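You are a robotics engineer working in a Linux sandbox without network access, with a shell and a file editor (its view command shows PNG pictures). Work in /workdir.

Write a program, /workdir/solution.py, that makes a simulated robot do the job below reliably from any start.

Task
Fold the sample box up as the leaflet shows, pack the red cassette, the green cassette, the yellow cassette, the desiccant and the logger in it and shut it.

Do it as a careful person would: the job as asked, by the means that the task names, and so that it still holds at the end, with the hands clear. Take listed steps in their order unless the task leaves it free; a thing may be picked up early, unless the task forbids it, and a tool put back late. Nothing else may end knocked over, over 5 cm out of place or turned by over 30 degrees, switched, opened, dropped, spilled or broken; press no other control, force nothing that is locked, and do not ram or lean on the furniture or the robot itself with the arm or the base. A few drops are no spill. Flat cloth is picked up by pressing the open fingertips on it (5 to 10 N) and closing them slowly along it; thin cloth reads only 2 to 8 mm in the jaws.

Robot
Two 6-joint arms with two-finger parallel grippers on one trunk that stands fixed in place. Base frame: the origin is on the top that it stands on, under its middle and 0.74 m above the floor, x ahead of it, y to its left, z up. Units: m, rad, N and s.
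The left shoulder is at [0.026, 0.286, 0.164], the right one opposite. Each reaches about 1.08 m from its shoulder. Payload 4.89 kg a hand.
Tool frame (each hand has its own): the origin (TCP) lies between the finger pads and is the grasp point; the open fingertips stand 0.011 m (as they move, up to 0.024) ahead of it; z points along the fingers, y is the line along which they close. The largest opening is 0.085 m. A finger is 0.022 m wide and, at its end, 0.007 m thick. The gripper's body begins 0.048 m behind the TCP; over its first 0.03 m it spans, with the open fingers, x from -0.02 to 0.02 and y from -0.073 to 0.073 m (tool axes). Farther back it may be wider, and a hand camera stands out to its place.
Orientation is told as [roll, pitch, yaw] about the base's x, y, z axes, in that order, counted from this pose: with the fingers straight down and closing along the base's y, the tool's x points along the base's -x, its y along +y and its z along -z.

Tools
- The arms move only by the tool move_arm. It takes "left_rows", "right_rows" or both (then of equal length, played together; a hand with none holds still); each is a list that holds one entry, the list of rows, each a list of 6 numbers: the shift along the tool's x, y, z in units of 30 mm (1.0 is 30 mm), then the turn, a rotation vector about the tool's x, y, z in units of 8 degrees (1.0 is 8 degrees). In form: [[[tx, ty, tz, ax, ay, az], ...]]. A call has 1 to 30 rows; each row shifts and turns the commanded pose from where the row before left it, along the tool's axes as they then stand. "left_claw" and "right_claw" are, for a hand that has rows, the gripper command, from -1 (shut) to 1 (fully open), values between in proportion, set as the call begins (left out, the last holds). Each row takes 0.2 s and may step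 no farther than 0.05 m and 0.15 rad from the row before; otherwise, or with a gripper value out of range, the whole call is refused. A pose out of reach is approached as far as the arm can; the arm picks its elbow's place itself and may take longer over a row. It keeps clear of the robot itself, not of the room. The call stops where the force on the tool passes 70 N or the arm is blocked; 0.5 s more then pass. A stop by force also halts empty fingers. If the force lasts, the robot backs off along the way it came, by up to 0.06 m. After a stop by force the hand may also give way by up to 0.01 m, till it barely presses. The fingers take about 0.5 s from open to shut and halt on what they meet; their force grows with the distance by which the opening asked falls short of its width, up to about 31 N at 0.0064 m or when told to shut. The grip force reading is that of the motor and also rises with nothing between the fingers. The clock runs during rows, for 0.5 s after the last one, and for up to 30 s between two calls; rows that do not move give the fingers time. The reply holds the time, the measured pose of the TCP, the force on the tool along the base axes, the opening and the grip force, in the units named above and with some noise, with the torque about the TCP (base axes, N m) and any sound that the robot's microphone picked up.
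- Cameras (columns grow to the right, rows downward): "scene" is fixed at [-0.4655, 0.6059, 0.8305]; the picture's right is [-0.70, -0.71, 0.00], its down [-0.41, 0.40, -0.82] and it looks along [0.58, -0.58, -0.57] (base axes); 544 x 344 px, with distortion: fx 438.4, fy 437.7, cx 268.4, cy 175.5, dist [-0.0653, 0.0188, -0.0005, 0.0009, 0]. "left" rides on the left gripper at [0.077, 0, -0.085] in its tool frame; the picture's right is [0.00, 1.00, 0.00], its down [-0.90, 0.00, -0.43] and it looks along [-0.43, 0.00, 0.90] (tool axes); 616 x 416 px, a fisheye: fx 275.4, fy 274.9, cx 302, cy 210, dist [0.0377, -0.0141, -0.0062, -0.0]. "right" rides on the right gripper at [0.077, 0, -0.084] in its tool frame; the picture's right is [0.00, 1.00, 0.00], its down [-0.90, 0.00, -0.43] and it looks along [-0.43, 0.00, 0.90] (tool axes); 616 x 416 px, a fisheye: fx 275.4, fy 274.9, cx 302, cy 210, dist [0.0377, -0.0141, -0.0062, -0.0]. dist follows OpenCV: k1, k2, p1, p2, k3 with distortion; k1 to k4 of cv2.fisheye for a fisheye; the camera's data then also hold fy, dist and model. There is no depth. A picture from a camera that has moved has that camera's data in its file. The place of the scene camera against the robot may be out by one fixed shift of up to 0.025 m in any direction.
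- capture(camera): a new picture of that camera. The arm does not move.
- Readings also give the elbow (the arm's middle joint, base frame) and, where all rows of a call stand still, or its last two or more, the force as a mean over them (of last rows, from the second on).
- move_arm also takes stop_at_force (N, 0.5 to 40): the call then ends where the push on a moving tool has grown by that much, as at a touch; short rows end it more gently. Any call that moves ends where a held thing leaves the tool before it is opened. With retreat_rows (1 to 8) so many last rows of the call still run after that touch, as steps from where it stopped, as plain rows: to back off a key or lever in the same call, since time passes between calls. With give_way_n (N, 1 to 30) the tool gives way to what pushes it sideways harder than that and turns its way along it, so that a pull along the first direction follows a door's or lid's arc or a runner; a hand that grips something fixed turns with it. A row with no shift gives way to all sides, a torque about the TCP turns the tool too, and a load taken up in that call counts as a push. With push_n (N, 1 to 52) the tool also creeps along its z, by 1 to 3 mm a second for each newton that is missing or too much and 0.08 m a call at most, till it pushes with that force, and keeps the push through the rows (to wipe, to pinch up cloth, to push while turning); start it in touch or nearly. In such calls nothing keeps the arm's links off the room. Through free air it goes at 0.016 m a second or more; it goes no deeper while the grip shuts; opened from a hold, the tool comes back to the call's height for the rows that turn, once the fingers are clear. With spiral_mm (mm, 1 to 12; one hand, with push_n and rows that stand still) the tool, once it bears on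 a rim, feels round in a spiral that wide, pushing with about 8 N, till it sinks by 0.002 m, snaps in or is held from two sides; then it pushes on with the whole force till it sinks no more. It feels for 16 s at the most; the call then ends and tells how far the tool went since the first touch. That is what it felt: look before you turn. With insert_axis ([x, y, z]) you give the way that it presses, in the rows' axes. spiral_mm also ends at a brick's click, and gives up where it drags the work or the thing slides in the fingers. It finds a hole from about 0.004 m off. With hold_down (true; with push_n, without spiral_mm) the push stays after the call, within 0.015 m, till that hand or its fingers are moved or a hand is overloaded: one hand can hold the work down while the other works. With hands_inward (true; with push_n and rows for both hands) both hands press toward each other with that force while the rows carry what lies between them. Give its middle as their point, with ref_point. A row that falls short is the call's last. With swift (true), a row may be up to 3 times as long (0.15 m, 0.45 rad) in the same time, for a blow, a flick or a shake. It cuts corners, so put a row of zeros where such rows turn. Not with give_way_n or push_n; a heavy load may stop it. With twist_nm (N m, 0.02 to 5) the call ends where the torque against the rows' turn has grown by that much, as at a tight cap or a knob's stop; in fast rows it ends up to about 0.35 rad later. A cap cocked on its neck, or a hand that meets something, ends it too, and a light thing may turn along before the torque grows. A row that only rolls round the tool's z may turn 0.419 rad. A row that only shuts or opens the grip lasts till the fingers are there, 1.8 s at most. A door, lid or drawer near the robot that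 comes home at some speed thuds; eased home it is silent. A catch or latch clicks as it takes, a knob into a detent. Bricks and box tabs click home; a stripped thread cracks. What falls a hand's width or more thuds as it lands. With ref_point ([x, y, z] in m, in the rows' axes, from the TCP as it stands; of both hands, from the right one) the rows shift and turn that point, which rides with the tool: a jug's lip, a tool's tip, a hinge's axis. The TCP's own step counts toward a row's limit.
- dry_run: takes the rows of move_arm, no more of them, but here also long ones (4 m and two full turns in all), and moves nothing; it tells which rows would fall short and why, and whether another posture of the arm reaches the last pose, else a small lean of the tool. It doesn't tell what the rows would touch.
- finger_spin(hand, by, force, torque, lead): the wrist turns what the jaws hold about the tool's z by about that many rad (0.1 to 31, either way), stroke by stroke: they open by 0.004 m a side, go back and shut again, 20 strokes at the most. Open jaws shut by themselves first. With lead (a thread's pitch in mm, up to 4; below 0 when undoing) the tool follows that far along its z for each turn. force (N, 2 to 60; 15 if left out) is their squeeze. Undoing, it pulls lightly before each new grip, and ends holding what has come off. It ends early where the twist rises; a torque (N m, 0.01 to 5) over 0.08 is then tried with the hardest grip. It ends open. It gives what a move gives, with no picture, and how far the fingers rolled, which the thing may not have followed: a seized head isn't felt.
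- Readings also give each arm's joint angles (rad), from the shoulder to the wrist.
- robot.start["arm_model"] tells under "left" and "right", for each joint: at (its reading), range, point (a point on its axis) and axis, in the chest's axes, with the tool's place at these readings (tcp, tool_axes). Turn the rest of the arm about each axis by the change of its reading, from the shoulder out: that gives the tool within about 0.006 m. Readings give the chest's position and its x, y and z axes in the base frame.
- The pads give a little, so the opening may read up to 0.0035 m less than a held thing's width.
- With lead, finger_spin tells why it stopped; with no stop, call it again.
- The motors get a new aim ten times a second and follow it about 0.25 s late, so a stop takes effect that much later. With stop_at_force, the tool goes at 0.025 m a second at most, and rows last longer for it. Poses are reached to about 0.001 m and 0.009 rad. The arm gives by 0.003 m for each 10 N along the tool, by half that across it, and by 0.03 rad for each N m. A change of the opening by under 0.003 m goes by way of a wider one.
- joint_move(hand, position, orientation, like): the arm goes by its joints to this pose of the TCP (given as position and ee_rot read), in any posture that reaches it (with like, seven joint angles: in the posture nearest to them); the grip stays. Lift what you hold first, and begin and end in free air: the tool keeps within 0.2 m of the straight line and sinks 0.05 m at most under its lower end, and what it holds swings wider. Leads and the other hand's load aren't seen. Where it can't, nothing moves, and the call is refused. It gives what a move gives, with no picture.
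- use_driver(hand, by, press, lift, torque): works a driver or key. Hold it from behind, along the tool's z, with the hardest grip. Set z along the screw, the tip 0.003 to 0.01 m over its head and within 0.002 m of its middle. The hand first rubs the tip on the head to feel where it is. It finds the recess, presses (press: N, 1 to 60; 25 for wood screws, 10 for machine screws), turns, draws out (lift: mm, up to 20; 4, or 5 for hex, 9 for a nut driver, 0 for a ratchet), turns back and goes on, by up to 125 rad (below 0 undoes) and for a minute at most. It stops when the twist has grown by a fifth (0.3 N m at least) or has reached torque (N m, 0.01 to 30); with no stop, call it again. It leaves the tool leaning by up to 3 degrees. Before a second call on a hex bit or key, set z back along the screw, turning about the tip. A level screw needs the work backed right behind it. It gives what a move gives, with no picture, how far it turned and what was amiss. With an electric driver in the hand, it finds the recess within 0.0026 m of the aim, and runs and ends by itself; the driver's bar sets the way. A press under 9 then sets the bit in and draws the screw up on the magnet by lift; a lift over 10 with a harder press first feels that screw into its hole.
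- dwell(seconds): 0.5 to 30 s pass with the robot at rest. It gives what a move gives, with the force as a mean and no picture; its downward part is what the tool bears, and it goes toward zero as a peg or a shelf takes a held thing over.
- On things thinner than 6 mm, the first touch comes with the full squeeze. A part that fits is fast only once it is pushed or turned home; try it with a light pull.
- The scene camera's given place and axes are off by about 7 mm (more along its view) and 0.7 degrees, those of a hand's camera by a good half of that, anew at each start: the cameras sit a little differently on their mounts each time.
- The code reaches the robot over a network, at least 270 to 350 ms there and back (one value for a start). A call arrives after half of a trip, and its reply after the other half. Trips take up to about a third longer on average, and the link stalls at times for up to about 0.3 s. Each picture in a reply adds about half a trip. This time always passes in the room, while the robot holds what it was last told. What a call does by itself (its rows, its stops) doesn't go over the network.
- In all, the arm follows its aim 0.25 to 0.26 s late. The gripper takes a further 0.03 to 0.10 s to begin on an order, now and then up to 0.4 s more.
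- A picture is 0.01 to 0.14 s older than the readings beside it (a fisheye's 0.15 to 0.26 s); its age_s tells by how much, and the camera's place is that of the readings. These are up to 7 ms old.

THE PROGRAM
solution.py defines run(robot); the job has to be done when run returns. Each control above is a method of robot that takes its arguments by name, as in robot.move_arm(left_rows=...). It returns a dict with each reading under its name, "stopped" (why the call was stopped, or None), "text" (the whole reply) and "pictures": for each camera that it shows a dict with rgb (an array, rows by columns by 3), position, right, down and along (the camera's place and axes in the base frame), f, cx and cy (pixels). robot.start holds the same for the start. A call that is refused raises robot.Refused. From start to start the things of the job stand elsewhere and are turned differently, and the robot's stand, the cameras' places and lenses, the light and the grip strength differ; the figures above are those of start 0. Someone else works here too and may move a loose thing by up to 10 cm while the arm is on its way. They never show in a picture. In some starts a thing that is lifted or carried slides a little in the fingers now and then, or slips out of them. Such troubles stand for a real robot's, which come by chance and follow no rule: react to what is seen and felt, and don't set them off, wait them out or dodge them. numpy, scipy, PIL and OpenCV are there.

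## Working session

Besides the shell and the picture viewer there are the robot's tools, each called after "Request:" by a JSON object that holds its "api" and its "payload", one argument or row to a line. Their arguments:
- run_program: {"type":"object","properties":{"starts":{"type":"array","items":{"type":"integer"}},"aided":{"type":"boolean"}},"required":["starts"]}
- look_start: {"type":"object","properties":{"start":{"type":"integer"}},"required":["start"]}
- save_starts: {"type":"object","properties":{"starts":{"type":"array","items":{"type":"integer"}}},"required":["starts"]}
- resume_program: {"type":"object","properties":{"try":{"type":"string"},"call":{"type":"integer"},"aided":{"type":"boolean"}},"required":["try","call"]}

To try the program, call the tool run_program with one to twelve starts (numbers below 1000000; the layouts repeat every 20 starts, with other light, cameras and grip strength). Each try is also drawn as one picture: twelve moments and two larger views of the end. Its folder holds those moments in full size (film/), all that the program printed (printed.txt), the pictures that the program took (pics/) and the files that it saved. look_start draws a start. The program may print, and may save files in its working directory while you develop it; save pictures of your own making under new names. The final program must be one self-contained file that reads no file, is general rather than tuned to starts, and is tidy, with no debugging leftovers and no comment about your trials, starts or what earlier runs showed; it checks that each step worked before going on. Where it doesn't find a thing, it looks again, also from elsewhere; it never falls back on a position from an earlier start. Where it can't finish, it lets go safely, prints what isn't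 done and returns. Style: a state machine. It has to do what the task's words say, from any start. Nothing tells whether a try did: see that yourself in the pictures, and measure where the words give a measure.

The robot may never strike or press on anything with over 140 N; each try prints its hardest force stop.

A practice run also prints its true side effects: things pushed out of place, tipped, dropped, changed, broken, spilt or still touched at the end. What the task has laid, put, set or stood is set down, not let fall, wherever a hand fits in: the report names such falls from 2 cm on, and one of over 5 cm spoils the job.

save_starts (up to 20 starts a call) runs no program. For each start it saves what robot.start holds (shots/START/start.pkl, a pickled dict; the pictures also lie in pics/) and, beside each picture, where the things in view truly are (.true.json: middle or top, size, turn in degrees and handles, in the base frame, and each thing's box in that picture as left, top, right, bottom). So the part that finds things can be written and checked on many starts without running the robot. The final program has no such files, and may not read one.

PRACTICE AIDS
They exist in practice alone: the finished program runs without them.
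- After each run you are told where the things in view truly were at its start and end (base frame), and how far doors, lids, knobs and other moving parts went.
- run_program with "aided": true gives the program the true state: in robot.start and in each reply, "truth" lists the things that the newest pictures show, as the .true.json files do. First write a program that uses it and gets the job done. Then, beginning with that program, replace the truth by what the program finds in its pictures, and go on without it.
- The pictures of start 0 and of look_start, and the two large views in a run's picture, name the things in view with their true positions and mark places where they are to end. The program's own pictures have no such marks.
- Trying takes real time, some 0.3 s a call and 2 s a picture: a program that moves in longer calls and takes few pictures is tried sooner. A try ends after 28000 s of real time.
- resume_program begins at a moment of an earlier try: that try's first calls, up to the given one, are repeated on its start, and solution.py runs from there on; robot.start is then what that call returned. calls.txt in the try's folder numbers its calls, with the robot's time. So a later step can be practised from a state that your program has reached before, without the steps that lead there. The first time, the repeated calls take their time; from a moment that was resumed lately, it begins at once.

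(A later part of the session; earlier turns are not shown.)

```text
truly, at the start (base frame, m): sample box middle [0.066, -0.204, 0.002], turned 135.0 degrees; red cassette middle [0.115, 0.13, 0.016], turned -46.0 degrees; sample box inside top [0.065, -0.206, 0.003], turned 135.0 degrees; green cassette middle [0.396, 0.325, 0.016], turned -2.0 degrees; yellow cassette middle [0.235, 0.053, 0.016], turned 36.0 degrees; desiccant middle [0.243, -0.073, 0.015], turned 76.0 degrees; logger middle [0.203, 0.183, 0.01], turned 169.0 degrees; leaflet middle [0.405, -0.261, 0.133], turned -83.0 degrees; salt pot middle [0.359, 0.165, 0.03], turned -79.0 degrees; spare beaker middle [0.418, 0.045, 0.048], turned -93.0 degrees; weighing dish middle [0.479, 0.325, 0.012], turned -95.0 degrees; sample box left front ear middle [0.221, -0.199, 0.002], turned to -0.0 degrees (shut 90.0, open 0.0); sample box inner wall middle [0.184, -0.085, 0.002], turned to -0.0 degrees (shut 90.0, open 0.0); sample box wall top middle [0.165, -0.105, 0.002], turned to -0.0 degrees (shut 90.0, open 0.0); sample box front wall middle [0.145, -0.125, 0.002], turned to -0.0 degrees (shut 90.0, open 0.0); sample box left side middle [0.142, -0.279, 0.002], turned to -0.0 degrees (shut 90.0, open 0.0)
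truly, at the end (base frame, m): sample box middle [0.169, 0.091, 0.037], turned -180.0 degrees; red cassette middle [0.322, 0.286, 0.016], turned -46.0 degrees; sample box inside top [0.169, 0.088, 0.038], turned -180.0 degrees; green cassette middle [0.396, 0.325, 0.016], turned -2.0 degrees; yellow cassette middle [0.351, 0.399, 0.016], turned 35.0 degrees; desiccant middle [0.45, 0.211, 0.015], turned 61.0 degrees; logger middle [0.391, 0.251, 0.01], turned 105.0 degrees; sample box wall top middle [0.169, 0.146, 0.118], turned to 90.6 degrees (shut 90.0, open 0.0); sample box front wall middle [0.169, 0.159, 0.096], turned to 89.4 degrees (shut 90.0, open 0.0); sample box inner wall middle [0.169, 0.153, 0.094], turned to 88.6 degrees (shut 90.0, open 0.0); salt pot middle [0.359, 0.165, 0.03], turned -79.0 degrees; sample box left side middle [0.25, 0.08, 0.06], turned to 89.5 degrees (shut 90.0, open 0.0); sample box left back ear middle [0.222, 0.003, 0.025], turned to 87.2 degrees (shut 90.0, open 0.0); sample box left lid wing middle [0.265, -0.123, 0.004], turned to 0.6 degrees (shut 90.0, open 0.0); sample box back wall middle [0.169, -0.013, 0.002], turned to 26.2 degrees (shut 90.0, open 0.0); spare beaker middle [0.418, 0.045, 0.048], turned -93.0 degrees
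truly, parts that move: sample box left front ear turns from 90 (shut) to 0 (open) degrees: -0 at the start, -0 to 161.9 on the way, 89.6 at the end; sample box inner wall turns from 90 (shut) to 0 (open) degrees: -0 at the start, -0 to 109.6 on the way, 88.6 at the end; sample box wall top turns from 90 (shut) to 0 (open) degrees: -0 at the start, -0 to 97.6 on the way, 90.6 at the end; sample box front wall turns from 90 (shut) to 0 (open) degrees: -0 at the start, -0.1 to 90.6 on the way, 89.4 at the end; sample box left side turns from 90 (shut) to 0 (open) degrees: -0 at the start, -0 to 130.6 on the way, 89.5 at the end; sample box right front ear turns from 90 (shut) to 0 (open) degrees: -0 at the start, -0 to 163.8 on the way, 89.6 at the end; sample box right side turns from 90 (shut) to 0 (open) degrees: 0 at the start, 0 to 127.1 on the way, 89.4 at the end; sample box back wall turns from 90 (shut) to 0 (open) degrees: -0 at the start, -0.3 to 36.3 on the way, 26.2 at the end
fold_left_side: stopped in row 4 (right hand): the force on the tool passed its limit at 70 N (the readings are from after the stop); the commanded pose is now the measured one
raise_front_wall: not folded far enough: front wall
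crease_back_wall: stopped in row 11 (left hand): the force on the tool passed its limit at 75 N (the readings are from after the stop); the commanded pose is now the measured one
crease_back_wall: the box has moved
crease_back_wall: the box has moved
crease_back_wall: the box is not to be seen as it should be
crease_back_wall: the box is not to be seen as it should be
Not done: crease back wall and what follows it.

start 47: the program ran to its end; ended at 882 s after 376 calls; force stops 2, the hardest at 73 N; side effects: sample box right side is still touched; picture: runs/067_start47/film.png
truly, at the start (base frame, m): sample box middle [0.178, -0.228, 0.002], turned 173.0 degrees; red cassette middle [0.364, 0.276, 0.016], turned -160.0 degrees; sample box inside top [0.177, -0.23, 0.003], turned 173.0 degrees; green cassette middle [0.198, 0.09, 0.016], turned -166.0 degrees; yellow cassette middle [0.156, 0.221, 0.016], turned -150.0 degrees; desiccant middle [0.427, -0.124, 0.015], turned -119.0 degrees; logger middle [0.539, 0.094, 0.01], turned -51.0 degrees; spare beaker middle [0.518, -0.005, 0.048], turned -93.0 degrees; sample box left front ear middle [0.296, -0.129, 0.002], turned to -0.0 degrees (shut 90.0, open 0.0); leaflet middle [0.458, -0.387, 0.133], turned -99.0 degrees; salt pot middle [0.459, 0.115, 0.03], turned -79.0 degrees; weighing dish middle [0.579, 0.275, 0.012], turned -95.0 degrees; sample box left side middle [0.284, -0.241, 0.002], turned to 0.0 degrees (shut 90.0, open 0.0); sample box front wall middle [0.19, -0.117, 0.002], turned to -0.0 degrees (shut 90.0, open 0.0); sample box wall top middle [0.194, -0.089, 0.002], turned to -0.0 degrees (shut 90.0, open 0.0); sample box inner wall middle [0.197, -0.061, 0.002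], turned to 0.0 degrees (shut 90.0, open 0.0)
truly, at the end (base frame, m): sample box middle [0.14, -0.022, 0.002], turned 177.0 degrees; red cassette middle [0.364, 0.276, 0.016], turned -160.0 degrees; sample box inside top [0.14, -0.024, 0.003], turned 177.0 degrees; green cassette middle [0.342, 0.359, 0.016], turned -166.0 degrees; yellow cassette middle [0.42, 0.34, 0.016], turned -150.0 degrees; desiccant middle [0.427, -0.124, 0.015], turned -119.0 degrees; logger middle [0.539, 0.094, 0.01], turned -51.0 degrees; sample box left back ear middle [0.197, -0.118, 0.033], turned to 70.2 degrees (shut 90.0, open 0.0); sample box right back ear middle [0.077, -0.102, 0.031], turned to 90.6 degrees (shut 90.0, open 0.0); sample box inner wall middle [0.147, 0.107, 0.044], turned to -6.3 degrees (shut 90.0, open 0.0); sample box back wall middle [0.134, -0.134, 0.002], turned to -0.0 degrees (shut 90.0, open 0.0); sample box left side middle [0.228, -0.027, 0.026], turned to 74.6 degrees (shut 90.0, open 0.0); sample box right side middle [0.054, -0.018, 0.026], turned to 80.1 degrees (shut 90.0, open 0.0); sample box wall top middle [0.147, 0.112, 0.016], turned to 92.8 degrees (shut 90.0, open 0.0); sample box front wall middle [0.146, 0.089, 0.007], turned to 13.3 degrees (shut 90.0, open 0.0); sample box lid middle [0.128, -0.24, 0.002], turned to 0.0 degrees (shut 90.0, open 0.0)
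truly, parts that move: sample box left front ear turns from 90 (shut) to 0 (open) degrees: -0 at the start, -0 to 165 on the way, 89.5 at the end; sample box left side turns from 90 (shut) to 0 (open) degrees: 0 at the start, 0 to 131.6 on the way, 74.6 at the end; sample box front wall turns from 90 (shut) to 0 (open) degrees: -0 at the start, -0.3 to 90.2 on the way, 13.3 at the end; sample box wall top turns from 90 (shut) to 0 (open) degrees: -0 at the start, -0 to 163.4 on the way, 92.8 at the end; sample box inner wall turns from 90 (shut) to 0 (open) degrees: 0 at the start, -30.2 to 110.9 on the way, -6.3 at the end; sample box right front ear turns from 90 (shut) to 0 (open) degrees: -0 at the start, -0 to 163.1 on the way, 88.2 at the end; sample box left back ear turns from 90 (shut) to 0 (open) degrees: 0 at the start, 0 to 163.9 on the way, 70.2 at the end; sample box right side turns from 90 (shut) to 0 (open) degrees: 0 at the start, 0 to 131 on the way, 80.1 at the end
press_tabs: the tabs have not clicked home
roll_front_wall: stopped in row 2 (left hand): the force on the tool passed its limit at 73 N (the readings are from after the stop); the commanded pose is now the measured one
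roll_front_wall: stopped in row 2 (left hand): the force on the tool passed its limit at 71 N (the readings are from after the stop); the commanded pose is now the measured one
roll_front_wall: the inner wall has not come down
roll_front_wall: a pose is out of reach
roll_front_wall: a pose is out of reach
Not done: roll front wall and what follows it.

start 48: the program ran to its end; ended at 1047 s after 456 calls; force stops 0; side effects: none; picture: runs/067_start48/film.png
truly, at the start (base frame, m): sample box middle [0.102, -0.197, 0.002], turned 147.0 degrees; red cassette middle [0.184, 0.078, 0.016], turned 101.0 degrees; sample box inside top [0.101, -0.199, 0.003], turned 147.0 degrees; green cassette middle [0.499, -0.081, 0.016], turned 1.0 degrees; yellow cassette middle [0.249, 0.035, 0.016], turned -70.0 degrees; desiccant middle [0.344, 0.053, 0.015], turned -1.0 degrees; logger middle [0.217, 0.262, 0.01], turned -44.0 degrees; leaflet middle [0.427, -0.352, 0.133], turned -81.0 degrees; weighing dish middle [0.529, 0.275, 0.012], turned -95.0 degrees; salt pot middle [0.409, 0.115, 0.03], turned -79.0 degrees; spare beaker middle [0.468, -0.005, 0.048], turned -93.0 degrees; sample box left front ear middle [0.252, -0.16, 0.002], turned to -0.0 degrees (shut 90.0, open 0.0); sample box left side middle [0.192, -0.255, 0.002], turned to -0.0 degrees (shut 90.0, open 0.0)
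truly, at the end (base frame, m): sample box middle [0.176, 0.099, 0.002], turned -180.0 degrees; red cassette middle [0.131, 0.07, 0.019], turned -5.0 degrees; sample box inside top [0.176, 0.098, 0.003], turned -180.0 degrees; green cassette middle [0.499, -0.081, 0.016], turned 1.0 degrees; yellow cassette middle [0.411, 0.279, 0.016], turned -65.0 degrees; desiccant middle [0.344, 0.053, 0.015], turned -1.0 degrees; logger middle [0.348, 0.22, 0.01], turned -75.0 degrees; spare beaker middle [0.468, -0.005, 0.048], turned -93.0 degrees; salt pot middle [0.409, 0.115, 0.03], turned -79.0 degrees; sample box left side middle [0.258, 0.099, 0.027], turned to 90.3 degrees (shut 90.0, open 0.0); sample box left back ear middle [0.23, 0.015, 0.026], turned to 87.1 degrees (shut 90.0, open 0.0); sample box left lid wing middle [0.255, -0.121, 0.029], turned to 87.1 degrees (shut 90.0, open 0.0); leaflet middle [0.427, -0.352, 0.133], turned -81.0 degrees; weighing dish middle [0.529, 0.275, 0.012], turned -95.0 degrees; sample box back wall middle [0.177, -0.012, 0.003], turned to 3.9 degrees (shut 90.0, open 0.0); sample box wall top middle [0.176, 0.183, 0.052], turned to 87.3 degrees (shut 90.0, open 0.0)
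truly, parts that move: sample box left front ear turns from 90 (shut) to 0 (open) degrees: -0 at the start, -0 to 163.4 on the way, 89.6 at the end; sample box left side turns from 90 (shut) to 0 (open) degrees: -0 at the start, -0 to 128 on the way, 90.3 at the end; sample box inner wall turns from 90 (shut) to 0 (open) degrees: -0 at the start, -0 to 109 on the way, 91.8 at the end; sample box wall top turns from 90 (shut) to 0 (open) degrees: -0 at the start, -0 to 98.4 on the way, 87.3 at the end; sample box front wall turns from 90 (shut) to 0 (open) degrees: -0 at the start, -0 to 90.6 on the way, 89.4 at the end; sample box right side turns from 90 (shut) to 0 (open) degrees: 0 at the start, 0 to 127.8 on the way, 89.8 at the end; sample box back wall turns from 90 (shut) to 0 (open) degrees: -0 at the start, -0.3 to 27.9 on the way, 3.9 at the end; sample box left back ear turns from 90 (shut) to 0 (open) degrees: 0 at the start, 0 to 162.4 on the way, 87.1 at the end
fold_flap: the fingers do not meet the edge
fold_flap: something is in the way of the fingers
pack: stopped in row 23 (left hand): the arm was blocked (forearm on something outside); the commanded pose is now the measured one
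pack: stopped in row 20 (left hand): the arm was blocked (forearm on something outside); the commanded pose is now the measured one
pack: stopped in row 20 (left hand): the arm was blocked (forearm on something outside); the commanded pose is now the measured one
pack: stopped in row 20 (left hand): the arm was blocked; the commanded pose is now the measured one
pack: stopped in row 19 (left hand): the arm was blocked (forearm on something outside); the commanded pose is now the measured one
Not done: pack and what follows it.

start 49: the program ran to its end; ended at 1354 s after 588 calls; force stops 0; side effects: none; picture: runs/067_start49/film.png
truly, at the start (base frame, m): sample box middle [0.145, -0.22, 0.002], turned 149.0 degrees; red cassette middle [0.35, 0.124, 0.016], turned -92.0 degrees; green cassette middle [0.596, 0.092, 0.016], turned 143.0 degrees; yellow cassette middle [0.147, 0.195, 0.016], turned 81.0 degrees; desiccant middle [0.315, 0.053, 0.015], turned -166.0 degrees; logger middle [0.482, 0.265, 0.01], turned 132.0 degrees; leaflet middle [0.439, -0.299, 0.133], turned -97.0 degrees; spare beaker middle [0.518, -0.005, 0.048], turned -93.0 degrees; weighing dish middle [0.579, 0.275, 0.012], turned -95.0 degrees; salt pot middle [0.459, 0.115, 0.03], turned -79.0 degrees; sample box left front ear middle [0.295, -0.179, 0.002], turned to -0.0 degrees (shut 90.0, open 0.0); sample box left side middle [0.237, -0.275, 0.002], turned to -0.0 degrees (shut 90.0, open 0.0); sample box inner wall middle [0.232, -0.076, 0.002], turned to -0.0 degrees (shut 90.0, open 0.0); sample box wall top middle [0.218, -0.1, 0.002], turned to -0.0 degrees (shut 90.0, open 0.0); sample box front wall middle [0.203, -0.124, 0.002], turned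 to -0.0 degrees (shut 90.0, open 0.0)
truly, at the end (base frame, m): sample box middle [0.178, 0.104, 0.002], turned 179.0 degrees; sample box wall top middle [0.179, 0.188, 0.052], turned to 87.6 degrees (shut 90.0, open 0.0); sample box lid flap middle [0.179, 0.179, 0.032], turned to 87.4 degrees (shut 90.0, open 0.0); sample box lid middle [0.177, 0.097, 0.052], turned to 92.2 degrees (shut 90.0, open 0.0); sample box front wall middle [0.18, 0.191, 0.027], turned to 89.4 degrees (shut 90.0, open 0.0); sample box inner wall middle [0.179, 0.184, 0.027], turned to 91.6 degrees (shut 90.0, open 0.0); sample box left lid wing middle [0.255, 0.099, 0.033], turned to 87.9 degrees (shut 90.0, open 0.0); sample box left side middle [0.259, 0.102, 0.027], turned to 89.7 degrees (shut 90.0, open 0.0); sample box back wall middle [0.176, 0.016, 0.027], turned to 87.4 degrees (shut 90.0, open 0.0); leaflet middle [0.439, -0.299, 0.133], turned -97.0 degrees; sample box right side middle [0.096, 0.106, 0.027], turned to 89.9 degrees (shut 90.0, open 0.0); salt pot middle [0.459, 0.115, 0.03], turned -79.0 degrees; spare beaker middle [0.518, -0.005, 0.048], turned -93.0 degrees; weighing dish middle [0.579, 0.275, 0.012], turned -95.0 degrees
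truly, parts that move: sample box left front ear turns from 90 (shut) to 0 (open) degrees: -0 at the start, -0 to 162.5 on the way, 89.6 at the end; sample box left side turns from 90 (shut) to 0 (open) degrees: -0 at the start, -0 to 122.7 on the way, 89.7 at the end; sample box inner wall turns from 90 (shut) to 0 (open) degrees: -0 at the start, -1.6 to 109 on the way, 91.6 at the end; sample box wall top turns from 90 (shut) to 0 (open) degrees: -0 at the start, -0.9 to 97.9 on the way, 87.6 at the end; sample box front wall turns from 90 (shut) to 0 (open) degrees: -0 at the start, -0.1 to 90.6 on the way, 89.4 at the end; sample box right front ear turns from 90 (shut) to 0 (open) degrees: -0 at the start, -0 to 164.2 on the way, 89.6 at the end; sample box right side turns from 90 (shut) to 0 (open) degrees: 0 at the start, 0 to 128.1 on the way, 89.9 at the end; sample box back wall turns from 90 (shut) to 0 (open) degrees: -0 at the start, -0.2 to 90.5 on the way, 87.4 at the end
raise_front_wall: not folded far enough: front wall
raise_front_wall: not folded far enough: front wall
fold_right_wing: not folded far enough: right wing
The box is folded, packed and shut.

start 51: the program ran to its end; ended at 636 s after 269 calls; force stops 0; side effects: none; picture: runs/067_start51/film.png
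truly, at the start (base frame, m): sample box middle [0.149, -0.244, 0.002], turned -163.0 degrees; red cassette middle [0.44, 0.359, 0.016], turned -123.0 degrees; sample box inside top [0.149, -0.246, 0.003], turned -163.0 degrees; green cassette middle [0.416, 0.028, 0.016], turned -44.0 degrees; yellow cassette middle [0.335, 0.054, 0.016], turned -41.0 degrees; desiccant middle [0.335, 0.224, 0.015], turned 68.0 degrees; logger middle [0.575, 0.084, 0.01], turned 126.0 degrees; leaflet middle [0.48, -0.339, 0.133], turned -89.0 degrees; spare beaker middle [0.518, -0.005, 0.048], turned -93.0 degrees; salt pot middle [0.459, 0.115, 0.03], turned -79.0 degrees; weighing dish middle [0.579, 0.275, 0.012], turned -95.0 degrees; sample box left back ear middle [0.283, -0.32, 0.002], turned to 0.0 degrees (shut 90.0, open 0.0); sample box left side middle [0.251, -0.213, 0.002], turned to 0.0 degrees (shut 90.0, open 0.0); sample box left lid wing middle [0.306, -0.428, 0.002], turned to 0.0 degrees (shut 90.0, open 0.0); sample box left front ear middle [0.218, -0.106, 0.002], turned to -0.0 degrees (shut 90.0, open 0.0)
truly, at the end (base frame, m): sample box middle [0.163, -0.02, 0.002], turned -180.0 degrees; red cassette middle [0.44, 0.359, 0.016], turned -123.0 degrees; sample box inside top [0.163, -0.021, 0.003], turned -180.0 degrees; green cassette middle [0.416, 0.028, 0.016], turned -44.0 degrees; yellow cassette middle [0.335, 0.054, 0.016], turned -41.0 degrees; desiccant middle [0.335, 0.224, 0.015], turned 68.0 degrees; logger middle [0.575, 0.084, 0.01], turned 126.0 degrees; sample box left back ear middle [0.224, -0.104, 0.033], turned to 86.2 degrees (shut 90.0, open 0.0); sample box right back ear middle [0.102, -0.105, 0.033], turned to 87.4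 degrees (shut 90.0, open 0.0); sample box back wall middle [0.164, -0.131, 0.002], turned to 0.1 degrees (shut 90.0, open 0.0); sample box inner wall middle [0.162, 0.106, 0.043], turned to 4.9 degrees (shut 90.0, open 0.0); sample box left side middle [0.251, -0.019, 0.026], turned to 75.5 degrees (shut 90.0, open 0.0); sample box right side middle [0.074, -0.02, 0.026], turned to 73.4 degrees (shut 90.0, open 0.0); sample box wall top middle [0.162, 0.115, 0.017], turned to 91.4 degrees (shut 90.0, open 0.0); sample box lid middle [0.165, -0.238, 0.002], turned to -0.1 degrees (shut 90.0, open 0.0); sample box front wall middle [0.162, 0.091, 0.007], turned to 13.4 degrees (shut 90.0, open 0.0)
truly, parts that move: sample box left back ear turns from 90 (shut) to 0 (open) degrees: 0 at the start, 0 to 162.6 on the way, 86.2 at the end; sample box left side turns from 90 (shut) to 0 (open) degrees: 0 at the start, 0 to 129 on the way, 75.5 at the end; sample box left lid wing turns from 90 (shut) to 0 (open) degrees: 0 at the start, 0 to 0.1 on the way, 0.1 at the end; sample box left front ear turns from 90 (shut) to 0 (open) degrees: -0 at the start, -0 to 162.6 on the way, 88.1 at the end; sample box front wall turns from 90 (shut) to 0 (open) degrees: -0 at the start, -0.3 to 90.5 on the way, 13.4 at the end; sample box wall top turns from 90 (shut) to 0 (open) degrees: -0 at the start, -0 to 159.7 on the way, 91.4 at the end; sample box inner wall turns from 90 (shut) to 0 (open) degrees: 0 at the start, -26 to 75.7 on the way, 4.9 at the end; sample box right front ear turns from 90 (shut) to 0 (open) degrees: -0 at the start, -0 to 162.4 on the way, 88.2 at the end
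roll_front_wall: the inner wall has not come down
roll_front_wall: the inner wall has not come down
roll_front_wall: a pose is out of reach
roll_front_wall: a pose is out of reach
roll_front_wall: a pose is out of reach
Not done: roll front wall and what follows it.

start 52: the program ran to its end; ended at 622 s after 273 calls; force stops 0; side effects: none; picture: runs/067_start52/film.png
truly, at the start (base frame, m): sample box middle [0.093, -0.239, 0.002], turned 166.0 degrees; red cassette middle [0.38, 0.258, 0.016], turned 163.0 degrees; sample box inside top [0.093, -0.241, 0.003], turned 166.0 degrees; green cassette middle [0.509, 0.063, 0.016], turned 14.0 degrees; yellow cassette middle [0.325, -0.023, 0.016], turned -95.0 degrees; desiccant middle [0.545, -0.055, 0.015], turned -33.0 degrees; logger middle [0.345, 0.158, 0.01], turned -144.0 degrees; leaflet middle [0.382, -0.36, 0.133], turned -94.0 degrees; spare beaker middle [0.468, -0.055, 0.048], turned -93.0 degrees; weighing dish middle [0.529, 0.225, 0.012], turned -95.0 degrees; salt pot middle [0.409, 0.065, 0.03], turned -79.0 degrees; sample box left front ear middle [0.223, -0.155, 0.002], turned to -0.0 degrees (shut 90.0, open 0.0); sample box left side middle [0.197, -0.264, 0.002], turned to 0.0 degrees (shut 90.0, open 0.0); sample box left back ear middle [0.17, -0.372, 0.002], turned to 0.0 degrees (shut 90.0, open 0.0)
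truly, at the end (base frame, m): sample box middle [0.163, -0.02, 0.002], turned -180.0 degrees; red cassette middle [0.38, 0.258, 0.016], turned 163.0 degrees; sample box inside top [0.163, -0.022, 0.003], turned -180.0 degrees; green cassette middle [0.509, 0.063, 0.016], turned 14.0 degrees; yellow cassette middle [0.341, 0.33, 0.016], turned -95.0 degrees; desiccant middle [0.545, -0.055, 0.015], turned -33.0 degrees; logger middle [0.345, 0.158, 0.01], turned -144.0 degrees; sample box left front ear middle [0.221, 0.065, 0.033], turned to 86.9 degrees (shut 90.0, open 0.0); sample box right back ear middle [0.102, -0.104, 0.033], turned to 88.4 degrees (shut 90.0, open 0.0); sample box left back ear middle [0.223, -0.105, 0.032], turned to 85.7 degrees (shut 90.0, open 0.0); sample box inner wall middle [0.162, 0.103, 0.043], turned to 5.4 degrees (shut 90.0, open 0.0); sample box left side middle [0.25, -0.019, 0.026], turned to 76.9 degrees (shut 90.0, open 0.0); sample box back wall middle [0.163, -0.132, 0.002], turned to 0.1 degrees (shut 90.0, open 0.0); sample box right side middle [0.074, -0.021, 0.026], turned to 74.0 degrees (shut 90.0, open 0.0); sample box wall top middle [0.162, 0.114, 0.017], turned to 93.2 degrees (shut 90.0, open 0.0); sample box front wall middle [0.162, 0.091, 0.008], turned to 14.2 degrees (shut 90.0, open 0.0)
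truly, parts that move: sample box left front ear turns from 90 (shut) to 0 (open) degrees: -0 at the start, -0.1 to 160.7 on the way, 86.9 at the end; sample box left side turns from 90 (shut) to 0 (open) degrees: 0 at the start, 0 to 131.2 on the way, 76.9 at the end; sample box left back ear turns from 90 (shut) to 0 (open) degrees: 0 at the start, 0 to 160.7 on the way, 85.7 at the end; sample box wall top turns from 90 (shut) to 0 (open) degrees: -0 at the start, -0 to 160.5 on the way, 93.2 at the end; sample box inner wall turns from 90 (shut) to 0 (open) degrees: 0 at the start, -28.9 to 81.6 on the way, 5.4 at the end; sample box front wall turns from 90 (shut) to 0 (open) degrees: -0 at the start, -0.3 to 90.5 on the way, 14.2 at the end; sample box right side turns from 90 (shut) to 0 (open) degrees: 0 at the start, 0 to 126.6 on the way, 74 at the end; sample box right front ear turns from 90 (shut) to 0 (open) degrees: -0 at the start, -0 to 166.8 on the way, 90.3 at the end
roll_front_wall: the inner wall has not come down
roll_front_wall: the inner wall has not come down
roll_front_wall: a pose is out of reach
roll_front_wall: a pose is out of reach
roll_front_wall: something is in the way of the fingers
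Not done: roll front wall and what follows it.

start 53: the program ran to its end; ended at 1361 s after 587 calls; force stops 0; side effects: none; picture: runs/067_start53/film.png
truly, at the start (base frame, m): sample box middle [0.191, -0.213, 0.002], turned 174.0 degrees; red cassette middle [0.397, 0.074, 0.016], turned 12.0 degrees; sample box inside top [0.191, -0.215, 0.003], turned 174.0 degrees; green cassette middle [0.227, 0.189, 0.016], turned 30.0 degrees; yellow cassette middle [0.384, 0.243, 0.016], turned -166.0 degrees; desiccant middle [0.606, 0.063, 0.015], turned 25.0 degrees; logger middle [0.358, 0.156, 0.01], turned -140.0 degrees; leaflet middle [0.464, -0.27, 0.133], turned -107.0 degrees; sample box left side middle [0.297, -0.225, 0.002], turned to 0.0 degrees (shut 90.0, open 0.0); sample box left front ear middle [0.309, -0.114, 0.002], turned to -0.0 degrees (shut 90.0, open 0.0); salt pot middle [0.459, 0.165, 0.03], turned -79.0 degrees; spare beaker middle [0.518, 0.045, 0.048], turned -93.0 degrees; sample box left back ear middle [0.284, -0.336, 0.002], turned to 0.0 degrees (shut 90.0, open 0.0); weighing dish middle [0.579, 0.325, 0.012], turned -95.0 degrees; sample box front wall middle [0.204, -0.102, 0.002], turned to -0.0 degrees (shut 90.0, open 0.0); sample box wall top middle [0.207, -0.074, 0.002], turned to -0.0 degrees (shut 90.0, open 0.0)
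truly, at the end (base frame, m): sample box inside top [0.177, 0.106, 0.003], turned -180.0 degrees; sample box wall top middle [0.177, 0.191, 0.052], turned to 89.1 degrees (shut 90.0, open 0.0); sample box lid middle [0.177, 0.1, 0.051], turned to 92.8 degrees (shut 90.0, open 0.0); sample box lid flap middle [0.177, 0.183, 0.03], turned to 86.8 degrees (shut 90.0, open 0.0); sample box left lid wing middle [0.255, 0.104, 0.032], turned to 87.9 degrees (shut 90.0, open 0.0); sample box front wall middle [0.177, 0.194, 0.027], turned to 89.4 degrees (shut 90.0, open 0.0); sample box inner wall middle [0.177, 0.187, 0.027], turned to 90.1 degrees (shut 90.0, open 0.0); sample box left side middle [0.258, 0.108, 0.027], turned to 90.0 degrees (shut 90.0, open 0.0); sample box back wall middle [0.177, 0.02, 0.027], turned to 87.5 degrees (shut 90.0, open 0.0); leaflet middle [0.464, -0.27, 0.133], turned -107.0 degrees; sample box right lid wing middle [0.099, 0.103, 0.032], turned to 87.8 degrees (shut 90.0, open 0.0); salt pot middle [0.459, 0.165, 0.03], turned -79.0 degrees; sample box right side middle [0.095, 0.107, 0.027], turned to 89.3 degrees (shut 90.0, open 0.0); spare beaker middle [0.518, 0.045, 0.048], turned -93.0 degrees; weighing dish middle [0.579, 0.325, 0.012], turned -95.0 degrees
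truly, parts that move: sample box left side turns from 90 (shut) to 0 (open) degrees: 0 at the start, 0 to 130 on the way, 90 at the end; sample box left front ear turns from 90 (shut) to 0 (open) degrees: -0 at the start, -0 to 163.2 on the way, 89.6 at the end; sample box left back ear turns from 90 (shut) to 0 (open) degrees: 0 at the start, 0 to 162.6 on the way, 89.4 at the end; sample box front wall turns from 90 (shut) to 0 (open) degrees: -0 at the start, -0 to 90.6 on the way, 89.4 at the end; sample box wall top turns from 90 (shut) to 0 (open) degrees: -0 at the start, -1.3 to 98.6 on the way, 89.1 at the end; sample box inner wall turns from 90 (shut) to 0 (open) degrees: 0 at the start, -0.9 to 109.4 on the way, 90.1 at the end; sample box right front ear turns from 90 (shut) to 0 (open) degrees: -0 at the start, -0 to 162.1 on the way, 89.6 at the end; sample box right side turns from 90 (shut) to 0 (open) degrees: 0 at the start, 0 to 127.6 on the way, 89.3 at the end
raise_front_wall: not folded far enough: front wall
pack: stopped in row 5 (left hand): the held thing left the tool; the commanded pose is now the measured one
The box is folded, packed and shut.

start 56: the program ran to its end; ended at 1348 s after 586 calls; force stops 1, the hardest at 88 N; side effects: none; picture: runs/067_start56/film.png
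truly, at the start (base frame, m): sample box middle [0.1, -0.197, 0.002], turned 146.0 degrees; red cassette middle [0.424, 0.288, 0.016], turned -178.0 degrees; sample box inside top [0.099, -0.199, 0.003], turned 146.0 degrees; green cassette middle [0.33, 0.047, 0.016], turned -79.0 degrees; yellow cassette middle [0.323, -0.029, 0.016], turned 163.0 degrees; desiccant middle [0.241, 0.223, 0.015], turned 35.0 degrees; logger middle [0.245, 0.0, 0.01], turned -55.0 degrees; leaflet middle [0.471, -0.271, 0.133], turned -91.0 degrees; spare beaker middle [0.468, 0.045, 0.048], turned -93.0 degrees; salt pot middle [0.409, 0.165, 0.03], turned -79.0 degrees; weighing dish middle [0.529, 0.325, 0.012], turned -95.0 degrees; sample box left front ear middle [0.252, -0.164, 0.002], turned to -0.0 degrees (shut 90.0, open 0.0)
truly, at the end (base frame, m): sample box middle [0.178, 0.123, 0.002], turned -180.0 degrees; red cassette middle [0.134, 0.084, 0.019], turned 106.0 degrees; sample box inside top [0.178, 0.122, 0.003], turned -180.0 degrees; green cassette middle [0.179, 0.065, 0.019], turned 88.0 degrees; yellow cassette middle [0.223, 0.084, 0.019], turned 43.0 degrees; desiccant middle [0.137, 0.151, 0.018], turned -70.0 degrees; logger middle [0.202, 0.148, 0.013], turned -180.0 degrees; sample box lid flap middle [0.178, -0.059, 0.199], turned to 60.5 degrees (shut 90.0, open 0.0); sample box left lid wing middle [0.257, -0.019, 0.12], turned to 84.6 degrees (shut 90.0, open 0.0); sample box lid middle [0.178, -0.036, 0.109], turned to 22.4 degrees (shut 90.0, open 0.0); sample box left side middle [0.259, 0.124, 0.027], turned to 89.7 degrees (shut 90.0, open 0.0); sample box left back ear middle [0.232, 0.039, 0.027], turned to 87.9 degrees (shut 90.0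, open 0.0); sample box right lid wing middle [0.099, -0.02, 0.12], turned to 83.2 degrees (shut 90.0, open 0.0); sample box wall top middle [0.177, 0.207, 0.052], turned to 87.7 degrees (shut 90.0, open 0.0); sample box back wall middle [0.178, 0.018, 0.018], turned to 42.1 degrees (shut 90.0, open 0.0); sample box inner wall middle [0.177, 0.203, 0.027], turned to 91.5 degrees (shut 90.0, open 0.0)
truly, parts that move: sample box left front ear turns from 90 (shut) to 0 (open) degrees: -0 at the start, -0 to 164.1 on the way, 89.6 at the end; sample box inner wall turns from 90 (shut) to 0 (open) degrees: -0 at the start, -0 to 109.4 on the way, 91.5 at the end; sample box wall top turns from 90 (shut) to 0 (open) degrees: -0 at the start, -0 to 98.3 on the way, 87.7 at the end; sample box front wall turns from 90 (shut) to 0 (open) degrees: -0 at the start, -0 to 90.6 on the way, 89.4 at the end; sample box left side turns from 90 (shut) to 0 (open) degrees: -0 at the start, -0 to 129.3 on the way, 89.7 at the end; sample box right front ear turns from 90 (shut) to 0 (open) degrees: -0 at the start, -0 to 162.1 on the way, 89.6 at the end; sample box right side turns from 90 (shut) to 0 (open) degrees: 0 at the start, 0 to 127.5 on the way, 90.7 at the end; sample box back wall turns from 90 (shut) to 0 (open) degrees: -0 at the start, -0.3 to 90.5 on the way, 42.1 at the end
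pack: stopped in row 12 (left hand): the held thing left the tool; the commanded pose is now the measured one
shut: the lid has not come over
shut: a pose is out of reach
shut: stopped in row 3 (right hand): the force on the tool passed its limit at 88 N (the readings are from after the stop) (hand on the other arm); the commanded pose is now the measured one
shut: something is in the way of the fingers
shut: something is in the way of the fingers
Not done: shut and what follows it.

start 59: the program ran to its end; ended at 1412 s after 613 calls; force stops 0; side effects: none; picture: runs/067_start59/film.png
truly, at the start (base frame, m): sample box middle [0.143, -0.179, 0.002], turned 145.0 degrees; red cassette middle [0.552, 0.275, 0.016], turned 75.0 degrees; sample box inside top [0.142, -0.18, 0.003], turned 145.0 degrees; green cassette middle [0.208, 0.334, 0.016], turned -88.0 degrees; yellow cassette middle [0.267, 0.227, 0.016], turned -78.0 degrees; desiccant middle [0.404, 0.043, 0.015], turned -24.0 degrees; logger middle [0.093, 0.11, 0.01], turned 111.0 degrees; leaflet middle [0.443, -0.24, 0.133], turned -84.0 degrees; spare beaker middle [0.518, 0.095, 0.048], turned -93.0 degrees; weighing dish middle [0.579, 0.375, 0.012], turned -95.0 degrees; sample box left front ear middle [0.294, -0.148, 0.002], turned to -0.0 degrees (shut 90.0, open 0.0); salt pot middle [0.459, 0.215, 0.03], turned -79.0 degrees; sample box inner wall middle [0.24, -0.042, 0.002], turned to -0.0 degrees (shut 90.0, open 0.0); sample box wall top middle [0.223, -0.064, 0.002], turned to -0.0 degrees (shut 90.0, open 0.0)
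truly, at the end (base frame, m): sample box middle [0.18, 0.103, 0.002], turned 180.0 degrees; sample box wall top middle [0.18, 0.186, 0.052], turned to 85.7 degrees (shut 90.0, open 0.0); sample box lid flap middle [0.18, 0.178, 0.03], turned to 87.0 degrees (shut 90.0, open 0.0); sample box lid middle [0.18, 0.095, 0.051], turned to 92.7 degrees (shut 90.0, open 0.0); sample box inner wall middle [0.18, 0.182, 0.027], turned to 93.4 degrees (shut 90.0, open 0.0); sample box front wall middle [0.18, 0.189, 0.027], turned to 89.4 degrees (shut 90.0, open 0.0); sample box left lid wing middle [0.258, 0.098, 0.032], turned to 87.9 degrees (shut 90.0, open 0.0); sample box left side middle [0.262, 0.102, 0.027], turned to 89.6 degrees (shut 90.0, open 0.0); leaflet middle [0.443, -0.24, 0.133], turned -84.0 degrees; sample box back wall middle [0.18, 0.015, 0.027], turned to 87.5 degrees (shut 90.0, open 0.0); salt pot middle [0.459, 0.215, 0.03], turned -79.0 degrees; sample box right side middle [0.098, 0.103, 0.027], turned to 89.3 degrees (shut 90.0, open 0.0); spare beaker middle [0.518, 0.095, 0.048], turned -93.0 degrees
truly, parts that move: sample box left front ear turns from 90 (shut) to 0 (open) degrees: -0 at the start, -0 to 162.8 on the way, 89.6 at the end; sample box inner wall turns from 90 (shut) to 0 (open) degrees: -0 at the start, -1.6 to 109.9 on the way, 93.4 at the end; sample box wall top turns from 90 (shut) to 0 (open) degrees: -0 at the start, -0 to 97.8 on the way, 85.7 at the end; sample box front wall turns from 90 (shut) to 0 (open) degrees: -0 at the start, -0 to 90.6 on the way, 89.4 at the end; sample box left side turns from 90 (shut) to 0 (open) degrees: -0 at the start, -0 to 130.2 on the way, 89.6 at the end; sample box right front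 ear turns from 90 (shut) to 0 (open) degrees: -0 at the start, -0 to 162.8 on the way, 89.6 at the end; sample box right side turns from 90 (shut) to 0 (open) degrees: 0 at the start, 0 to 125.7 on the way, 89.3 at the end; sample box back wall turns from 90 (shut) to 0 (open) degrees: -0 at the start, -0.3 to 90.5 on the way, 87.5 at the end
clear_the_way: stopped in row 14 (left hand): the held thing left the tool; the commanded pose is now the measured one
raise_front_wall: not folded far enough: front wall
fold_right_wing: not folded far enough: right wing
The box is folded, packed and shut.
```

```bash
cd /workdir; sort -k2 -n mon.txt | tail -2; for d in runs/067*; do echo "## $d"; grep -E '!!|END|Error|FAIL' $d/log.txt | cut -c1-160; done
```

```text
## runs/067_start40
!! TROUBLE fold_right_wing #383 not folded far enough: right wing
!! TROUBLE pack #463 stopped in row 7 (left hand): the held thing left the tool; the commanded pose is now the measured one
END #601 BW=87 FL=87 FW=89 IW=93 LBE=89 LFE=90 LS=90 LW=88 LID=92 WT=86 cpu 15
## runs/067_start42
!! TROUBLE raise_front_wall #181 not folded far enough: front wall
!! TROUBLE raise_front_wall #202 not folded far enough: front wall
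!! TROUBLE shut #499 the lid has not come over
!! TROUBLE shut #513 something is in the way of the fingers
!! TROUBLE shut #527 something is in the way of the fingers
!! TROUBLE shut #545 stopped in row 6 (right hand): the force on the tool passed its limit at 96 N (the readings are from after the stop) (hand on the other arm
!! TROUBLE shut #576 the lid has not come over
END #578 BW=70 FL=60 LBE=88 LFE=90 LW=88 LID=28 RBE=89 RW=78 WT=88 cpu 17
## runs/067_start43
!! TROUBLE raise_front_wall #225 not folded far enough: front wall
!! TROUBLE raise_front_wall #252 not folded far enough: front wall
!! TROUBLE raise_front_wall #280 not folded far enough: front wall
END #582 FL=87 FW=89 IW=93 LBE=90 LFE=90 LS=89 LW=88 LID=93 WT=86 cpu 16
## runs/067_start44
!! TROUBLE fold_left_side #117 stopped in row 4 (right hand): the force on the tool passed its limit at 70 N (the readings are from after the stop); the command
!! TROUBLE raise_front_wall #283 not folded far enough: front wall
!! TROUBLE crease_back_wall #362 stopped in row 11 (left hand): the force on the tool passed its limit at 75 N (the readings are from after the stop); the comma
!! TROUBLE crease_back_wall #383 the box has moved
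!! TROUBLE crease_back_wall #394 the box has moved
  #401 read_box FAIL (169,91,0) err -1.1 7.7 0.3 BIG
  #406 read_box FAIL (169,91,0) err -1.1 7.7 0.3 BIG
  #413 read_box FAIL (169,91,0) err -1.1 7.7 0.3 BIG
  #418 read_box FAIL (169,91,0) err -1.1 7.7 0.3 BIG BW=0/26
END #420 BW=26 FW=89 IW=89 LBE=87 LFE=90 LS=90 WT=91 cpu 15
## runs/067_start47
!! TROUBLE press_tabs #265 the tabs have not clicked home
!! TROUBLE roll_front_wall #284 stopped in row 2 (left hand): the force on the tool passed its limit at 73 N (the readings are from after the stop); the command
!! TROUBLE roll_front_wall #303 stopped in row 2 (left hand): the force on the tool passed its limit at 71 N (the readings are from after the stop); the command
!! TROUBLE roll_front_wall #337 the inner wall has not come down
!! TROUBLE roll_front_wall #361 a pose is out of reach
!! TROUBLE roll_front_wall #374 a pose is out of reach
END #376 FW=13 IW=-6 LBE=70 LS=75 RBE=91 RS=80 WT=93 cpu 12
## runs/067_start48
!! TROUBLE fold_flap #358 the fingers do not meet the edge
!! TROUBLE fold_flap #367 something is in the way of the fingers
!! TROUBLE pack #410 stopped in row 23 (left hand): the arm was blocked (forearm on something outside); the commanded pose is now the measured one
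!! TROUBLE pack #421 stopped in row 20 (left hand): the arm was blocked (forearm on something outside); the commanded pose is now the measured one
!! TROUBLE pack #432 stopped in row 20 (left hand): the arm was blocked (forearm on something outside); the commanded pose is now the measured one
!! TROUBLE pack #443 stopped in row 20 (left hand): the arm was blocked; the commanded pose is now the measured one
!! TROUBLE pack #454 stopped in row 19 (left hand): the arm was blocked (forearm on something outside); the commanded pose is now the measured one
END #456 BW=4 LBE=87 LFE=90 LS=90 LW=87 cpu 13
## runs/067_start49
!! TROUBLE raise_front_wall #234 not folded far enough: front wall
!! TROUBLE raise_front_wall #261 not folded far enough: front wall
!! TROUBLE fold_right_wing #398 not folded far enough: right wing
END #588 BW=87 FL=87 FW=89 IW=92 LBE=89 LFE=90 LS=90 LW=88 LID=92 RBE=89 WT=88 cpu 15
## runs/067_start51
!! TROUBLE roll_front_wall #192 the inner wall has not come down
!! TROUBLE roll_front_wall #217 the inner wall has not come down
!! TROUBLE roll_front_wall #241 a pose is out of reach
!! TROUBLE roll_front_wall #254 a pose is out of reach
!! TROUBLE roll_front_wall #267 a pose is out of reach
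END #269 FW=13 IW=5 LBE=86 LS=76 RBE=87 RS=73 WT=91 cpu 10
## runs/067_start52
!! TROUBLE roll_front_wall #199 the inner wall has not come down
!! TROUBLE roll_front_wall #224 the inner wall has not come down
!! TROUBLE roll_front_wall #249 a pose is out of reach
!! TROUBLE roll_front_wall #262 a pose is out of reach
!! TROUBLE roll_front_wall #271 something is in the way of the fingers
END #273 FW=14 IW=5 LBE=86 LFE=87 LS=77 RBE=88 RS=74 WT=93 cpu 10
## runs/067_start53
!! TROUBLE raise_front_wall #211 not folded far enough: front wall
!! TROUBLE pack #483 stopped in row 5 (left hand): the held thing left the tool; the commanded pose is now the measured one
END #587 FL=87 FW=89 IW=90 LBE=89 LFE=90 LS=90 LW=88 LID=93 WT=89 cpu 15
## runs/067_start56
!! TROUBLE pack #435 stopped in row 12 (left hand): the held thing left the tool; the commanded pose is now the measured one
!! TROUBLE shut #536 the lid has not come over
!! TROUBLE shut #552 a pose is out of reach
!! TROUBLE shut #570 something is in the way of the fingers
!! TROUBLE shut #584 something is in the way of the fingers
END #586 BW=42 FL=60 LBE=88 LFE=90 LS=90 LW=85 LID=22 RW=83 WT=88 cpu 16
## runs/067_start59
!! TROUBLE clear_the_way #54 stopped in row 14 (left hand): the held thing left the tool; the commanded pose is now the measured one
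!! TROUBLE raise_front_wall #260 not folded far enough: front wall
!! TROUBLE fold_right_wing #399 not folded far enough: right wing
END #613 FL=87 FW=89 IW=93 LBE=89 LFE=90 LS=90 LW=88 LID=93 RFE=90 WT=86 cpu 15sort: cannot read: mon.txt: No such file or directory
```

```bash
cd /workdir; cat > m.sh <<'E'
#!/bin/bash
# m.sh run start from to [filter]: compact moves
awk -v a=$3 -v b=$4 '/^#/{n=substr($1,2)+0; if(n>=a&&n<=b)print}' /workdir/runs/$1_start$2/moves.txt | grep -v stand_back | grep -E "${5:-.}" | sed -E 's/ (L|R)(B|F)E=(8[5-9]|9[0-2])//g; s/^(#[0-9]+) [a-z_]*\./\1 /' | cut -c1-${6:-170}
E
chmod +x m.sh; for d in runs/067*; do echo "## $d"; awk '/^== raise_front_wall/{p=1} /^== roll_front_wall/{p=0} p' $d/moves.txt | grep -E 'raise_front_wall l|raise_front_wall.lift_edge l' | awk '{y=$5; z=$6; if(z>45){s=""; for(i=11;i<=NF;i++) if($i~/^(FW|WT|IW)=/) s=s" "$i; printf "(%d,%d)%s; ", y,z,s}}'; echo; done
```

```text
## runs/067_start40
(186,51) FW=18 IW=12 WT=13; (168,54) FW=4 IW=15 WT=52; (62,82) FW=88 IW=9 WT=42; (191,70) FW=43 IW=3 WT=24; 
## runs/067_start42
(186,50) FW=14 IW=14 WT=16; (165,53) IW=-2 WT=11; (60,81) WT=17; (192,69) IW=-1 WT=17; (210,51) IW=-1 WT=17; (62,82) WT=23; (191,70) IW=-1 WT=23; (210,51) IW=-1 WT=23; (60,82) FW=88 IW=7 WT=44; (192,68) FW=43 IW=1 WT=25; 
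## runs/067_start43
(185,51) FW=1 IW=-1 WT=-1; (165,56) FW=1 IW=-1 WT=-1; (61,83) WT=-1; (192,71) IW=-1; (186,50) FW=1; (166,55) FW=1; (63,81) FW=1; (192,70) FW=1; (186,50); (168,56); (64,82); (196,71); (187,51) FW=20 IW=9 WT=11; (168,56) FW=15 IW=15 WT=38; (64,83) FW=94 IW=9 WT=28; (195,71) FW=47 IW=4 WT=17; 
## runs/067_start44
(186,51) FW=1; (166,55) FW=1; (63,82) FW=1; (193,70) FW=1; (186,50) FW=17 IW=13 WT=14; (165,54) FW=8 IW=14 WT=51; (60,82) FW=90 IW=8 WT=40; (194,70) FW=44 IW=3 WT=24; 
## runs/067_start47
(187,52) FW=19 IW=11 WT=12; (167,56) FW=8 IW=15 WT=49; (61,82) FW=90 IW=9 WT=40; (192,70) FW=44 IW=3 WT=23; 
## runs/067_start48
(187,51) FW=17 IW=12 WT=13; (166,55) FW=4 IW=16 WT=53; (60,83) FW=78 IW=12 WT=54; (193,70) FW=38 IW=3 WT=28; 
## runs/067_start49
(184,53) FW=1 IW=-1 WT=-1; (165,57) FW=1 IW=-1 WT=-1; (61,84) FW=1 IW=-1 WT=-1; (193,73) FW=1 IW=-1 WT=-1; (185,52) FW=16 IW=14 WT=16; (163,56) IW=-2 WT=7; (59,83) IW=-2 WT=7; (190,72) IW=-2 WT=7; (186,50) FW=16 IW=7 WT=20; (167,54) FW=5 IW=14 WT=52; (63,80) FW=88 IW=8 WT=43; (192,70) FW=43 IW=1 WT=25; 
## runs/067_start51
(185,53) FW=18 IW=12 WT=14; (165,56) FW=3 WT=9; (60,84) FW=84 IW=12 WT=44; (192,72) FW=41 IW=4 WT=22; 
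## runs/067_start52
(187,50) FW=17 IW=12 WT=14; (166,55) FW=5 IW=15 WT=53; (61,81) FW=87 IW=9 WT=44; (193,70) FW=43 IW=3 WT=25; 
## runs/067_start53
(186,52) FW=1 IW=-1 WT=-1; (167,55) FW=1 IW=-1 WT=-1; (61,81) FW=1 WT=-1; (192,71) FW=1 IW=-1 WT=-1; (188,50) FW=19 IW=10 WT=11; (168,54) FW=6 IW=15 WT=49; (63,81) FW=88 IW=10 WT=40; (193,69) FW=43 IW=3 WT=23; 
## runs/067_start56
(187,50) FW=16 IW=13 WT=14; (167,55) FW=3 IW=14 WT=54; (62,82) FW=87 IW=8 WT=45; (194,70) FW=43 IW=1 WT=26; 
## runs/067_start59
(185,52) FW=16 IW=14 WT=17; (163,58) IW=-2 WT=8; (59,83) WT=10; (191,73) WT=10; (185,52) WT=9; (166,56) WT=9; (59,82) FW=86 IW=10 WT=46; (191,72) FW=42 IW=1 WT=24; 
```

```bash
cd /workdir; for d in runs/067*; do echo "## $d"; awk '/^== raise_front_wall/{p=1} /^== roll_front_wall/{p=0} p' $d/moves.txt | grep -E 'raise_front_wall.lift_edge l' | awk '{s=""; for(i=11;i<=NF;i++) if($i~/^(FW)=/) s=s" "$i; if($6>45) printf "=> Fy%d%s | ", $9,s; else printf "(%.1f,%.1f F%d,%d) ", $5,$6,$9,$10}'; echo; done
```

```text
## runs/067_start40
(208.9,0.2 F2,4) (202.3,-0.0 F13,5) => Fy5 FW=18 | 
## runs/067_start42
(207.1,-0.2 F0,5) (202.3,0.1 F20,10) => Fy6 FW=14 | 
## runs/067_start43
(208.0,-0.0 F1,4) (202.1,0.2 F11,7) => Fy0 FW=1 | (208.6,-0.2 F3,7) (201.9,-0.0 F15,9) => Fy0 FW=1 | (212.1,0.2 F-1,0) (202.1,0.1 F3,6) (202.1,0.1 F9,5) => Fy0 | (210.3,0.1 F1,3) (202.5,-0.2 F8,5) => Fy3 FW=20 | 
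## runs/067_start44
(209.4,-0.0 F2,7) (202.8,-0.0 F12,6) => Fy1 FW=1 | (207.0,-0.0 F0,4) (202.1,-0.0 F19,10) => Fy7 FW=17 | 
## runs/067_start47
(208.5,-0.1 F0,3) (202.7,-0.0 F13,5) => Fy3 FW=19 | 
## runs/067_start48
(209.8,0.1 F0,4) (202.7,0.2 F11,8) => Fy6 FW=17 | 
## runs/067_start49
(206.7,0.4 F0,0) (202.0,-0.1 F18,3) => Fy0 FW=1 | (207.0,0.1 F0,3) (202.3,0.2 F15,4) => Fy5 FW=16 | (208.2,-0.1 F0,3) (202.3,0.1 F11,9) => Fy2 FW=16 | 
## runs/067_start51
(207.6,0.1 F0,0) (202.1,0.2 F18,3) => Fy4 FW=18 | 
## runs/067_start52
(208.4,-0.1 F0,6) (202.4,-0.1 F14,10) => Fy6 FW=17 | 
## runs/067_start53
(209.0,-0.0 F0,4) (202.4,0.2 F14,9) => Fy0 FW=1 | (209.8,-0.1 F2,6) (202.3,-0.4 F8,8) => Fy5 FW=19 | 
## runs/067_start56
(209.2,0.1 F2,7) (202.7,-0.1 F13,10) => Fy6 FW=16 | 
## runs/067_start59
(206.1,-0.0 F0,1) (201.8,-0.1 F23,8) => Fy5 FW=16 | (207.6,0.0 F2,5) (201.5,-0.2 F10,7) => Fy0 | 
```

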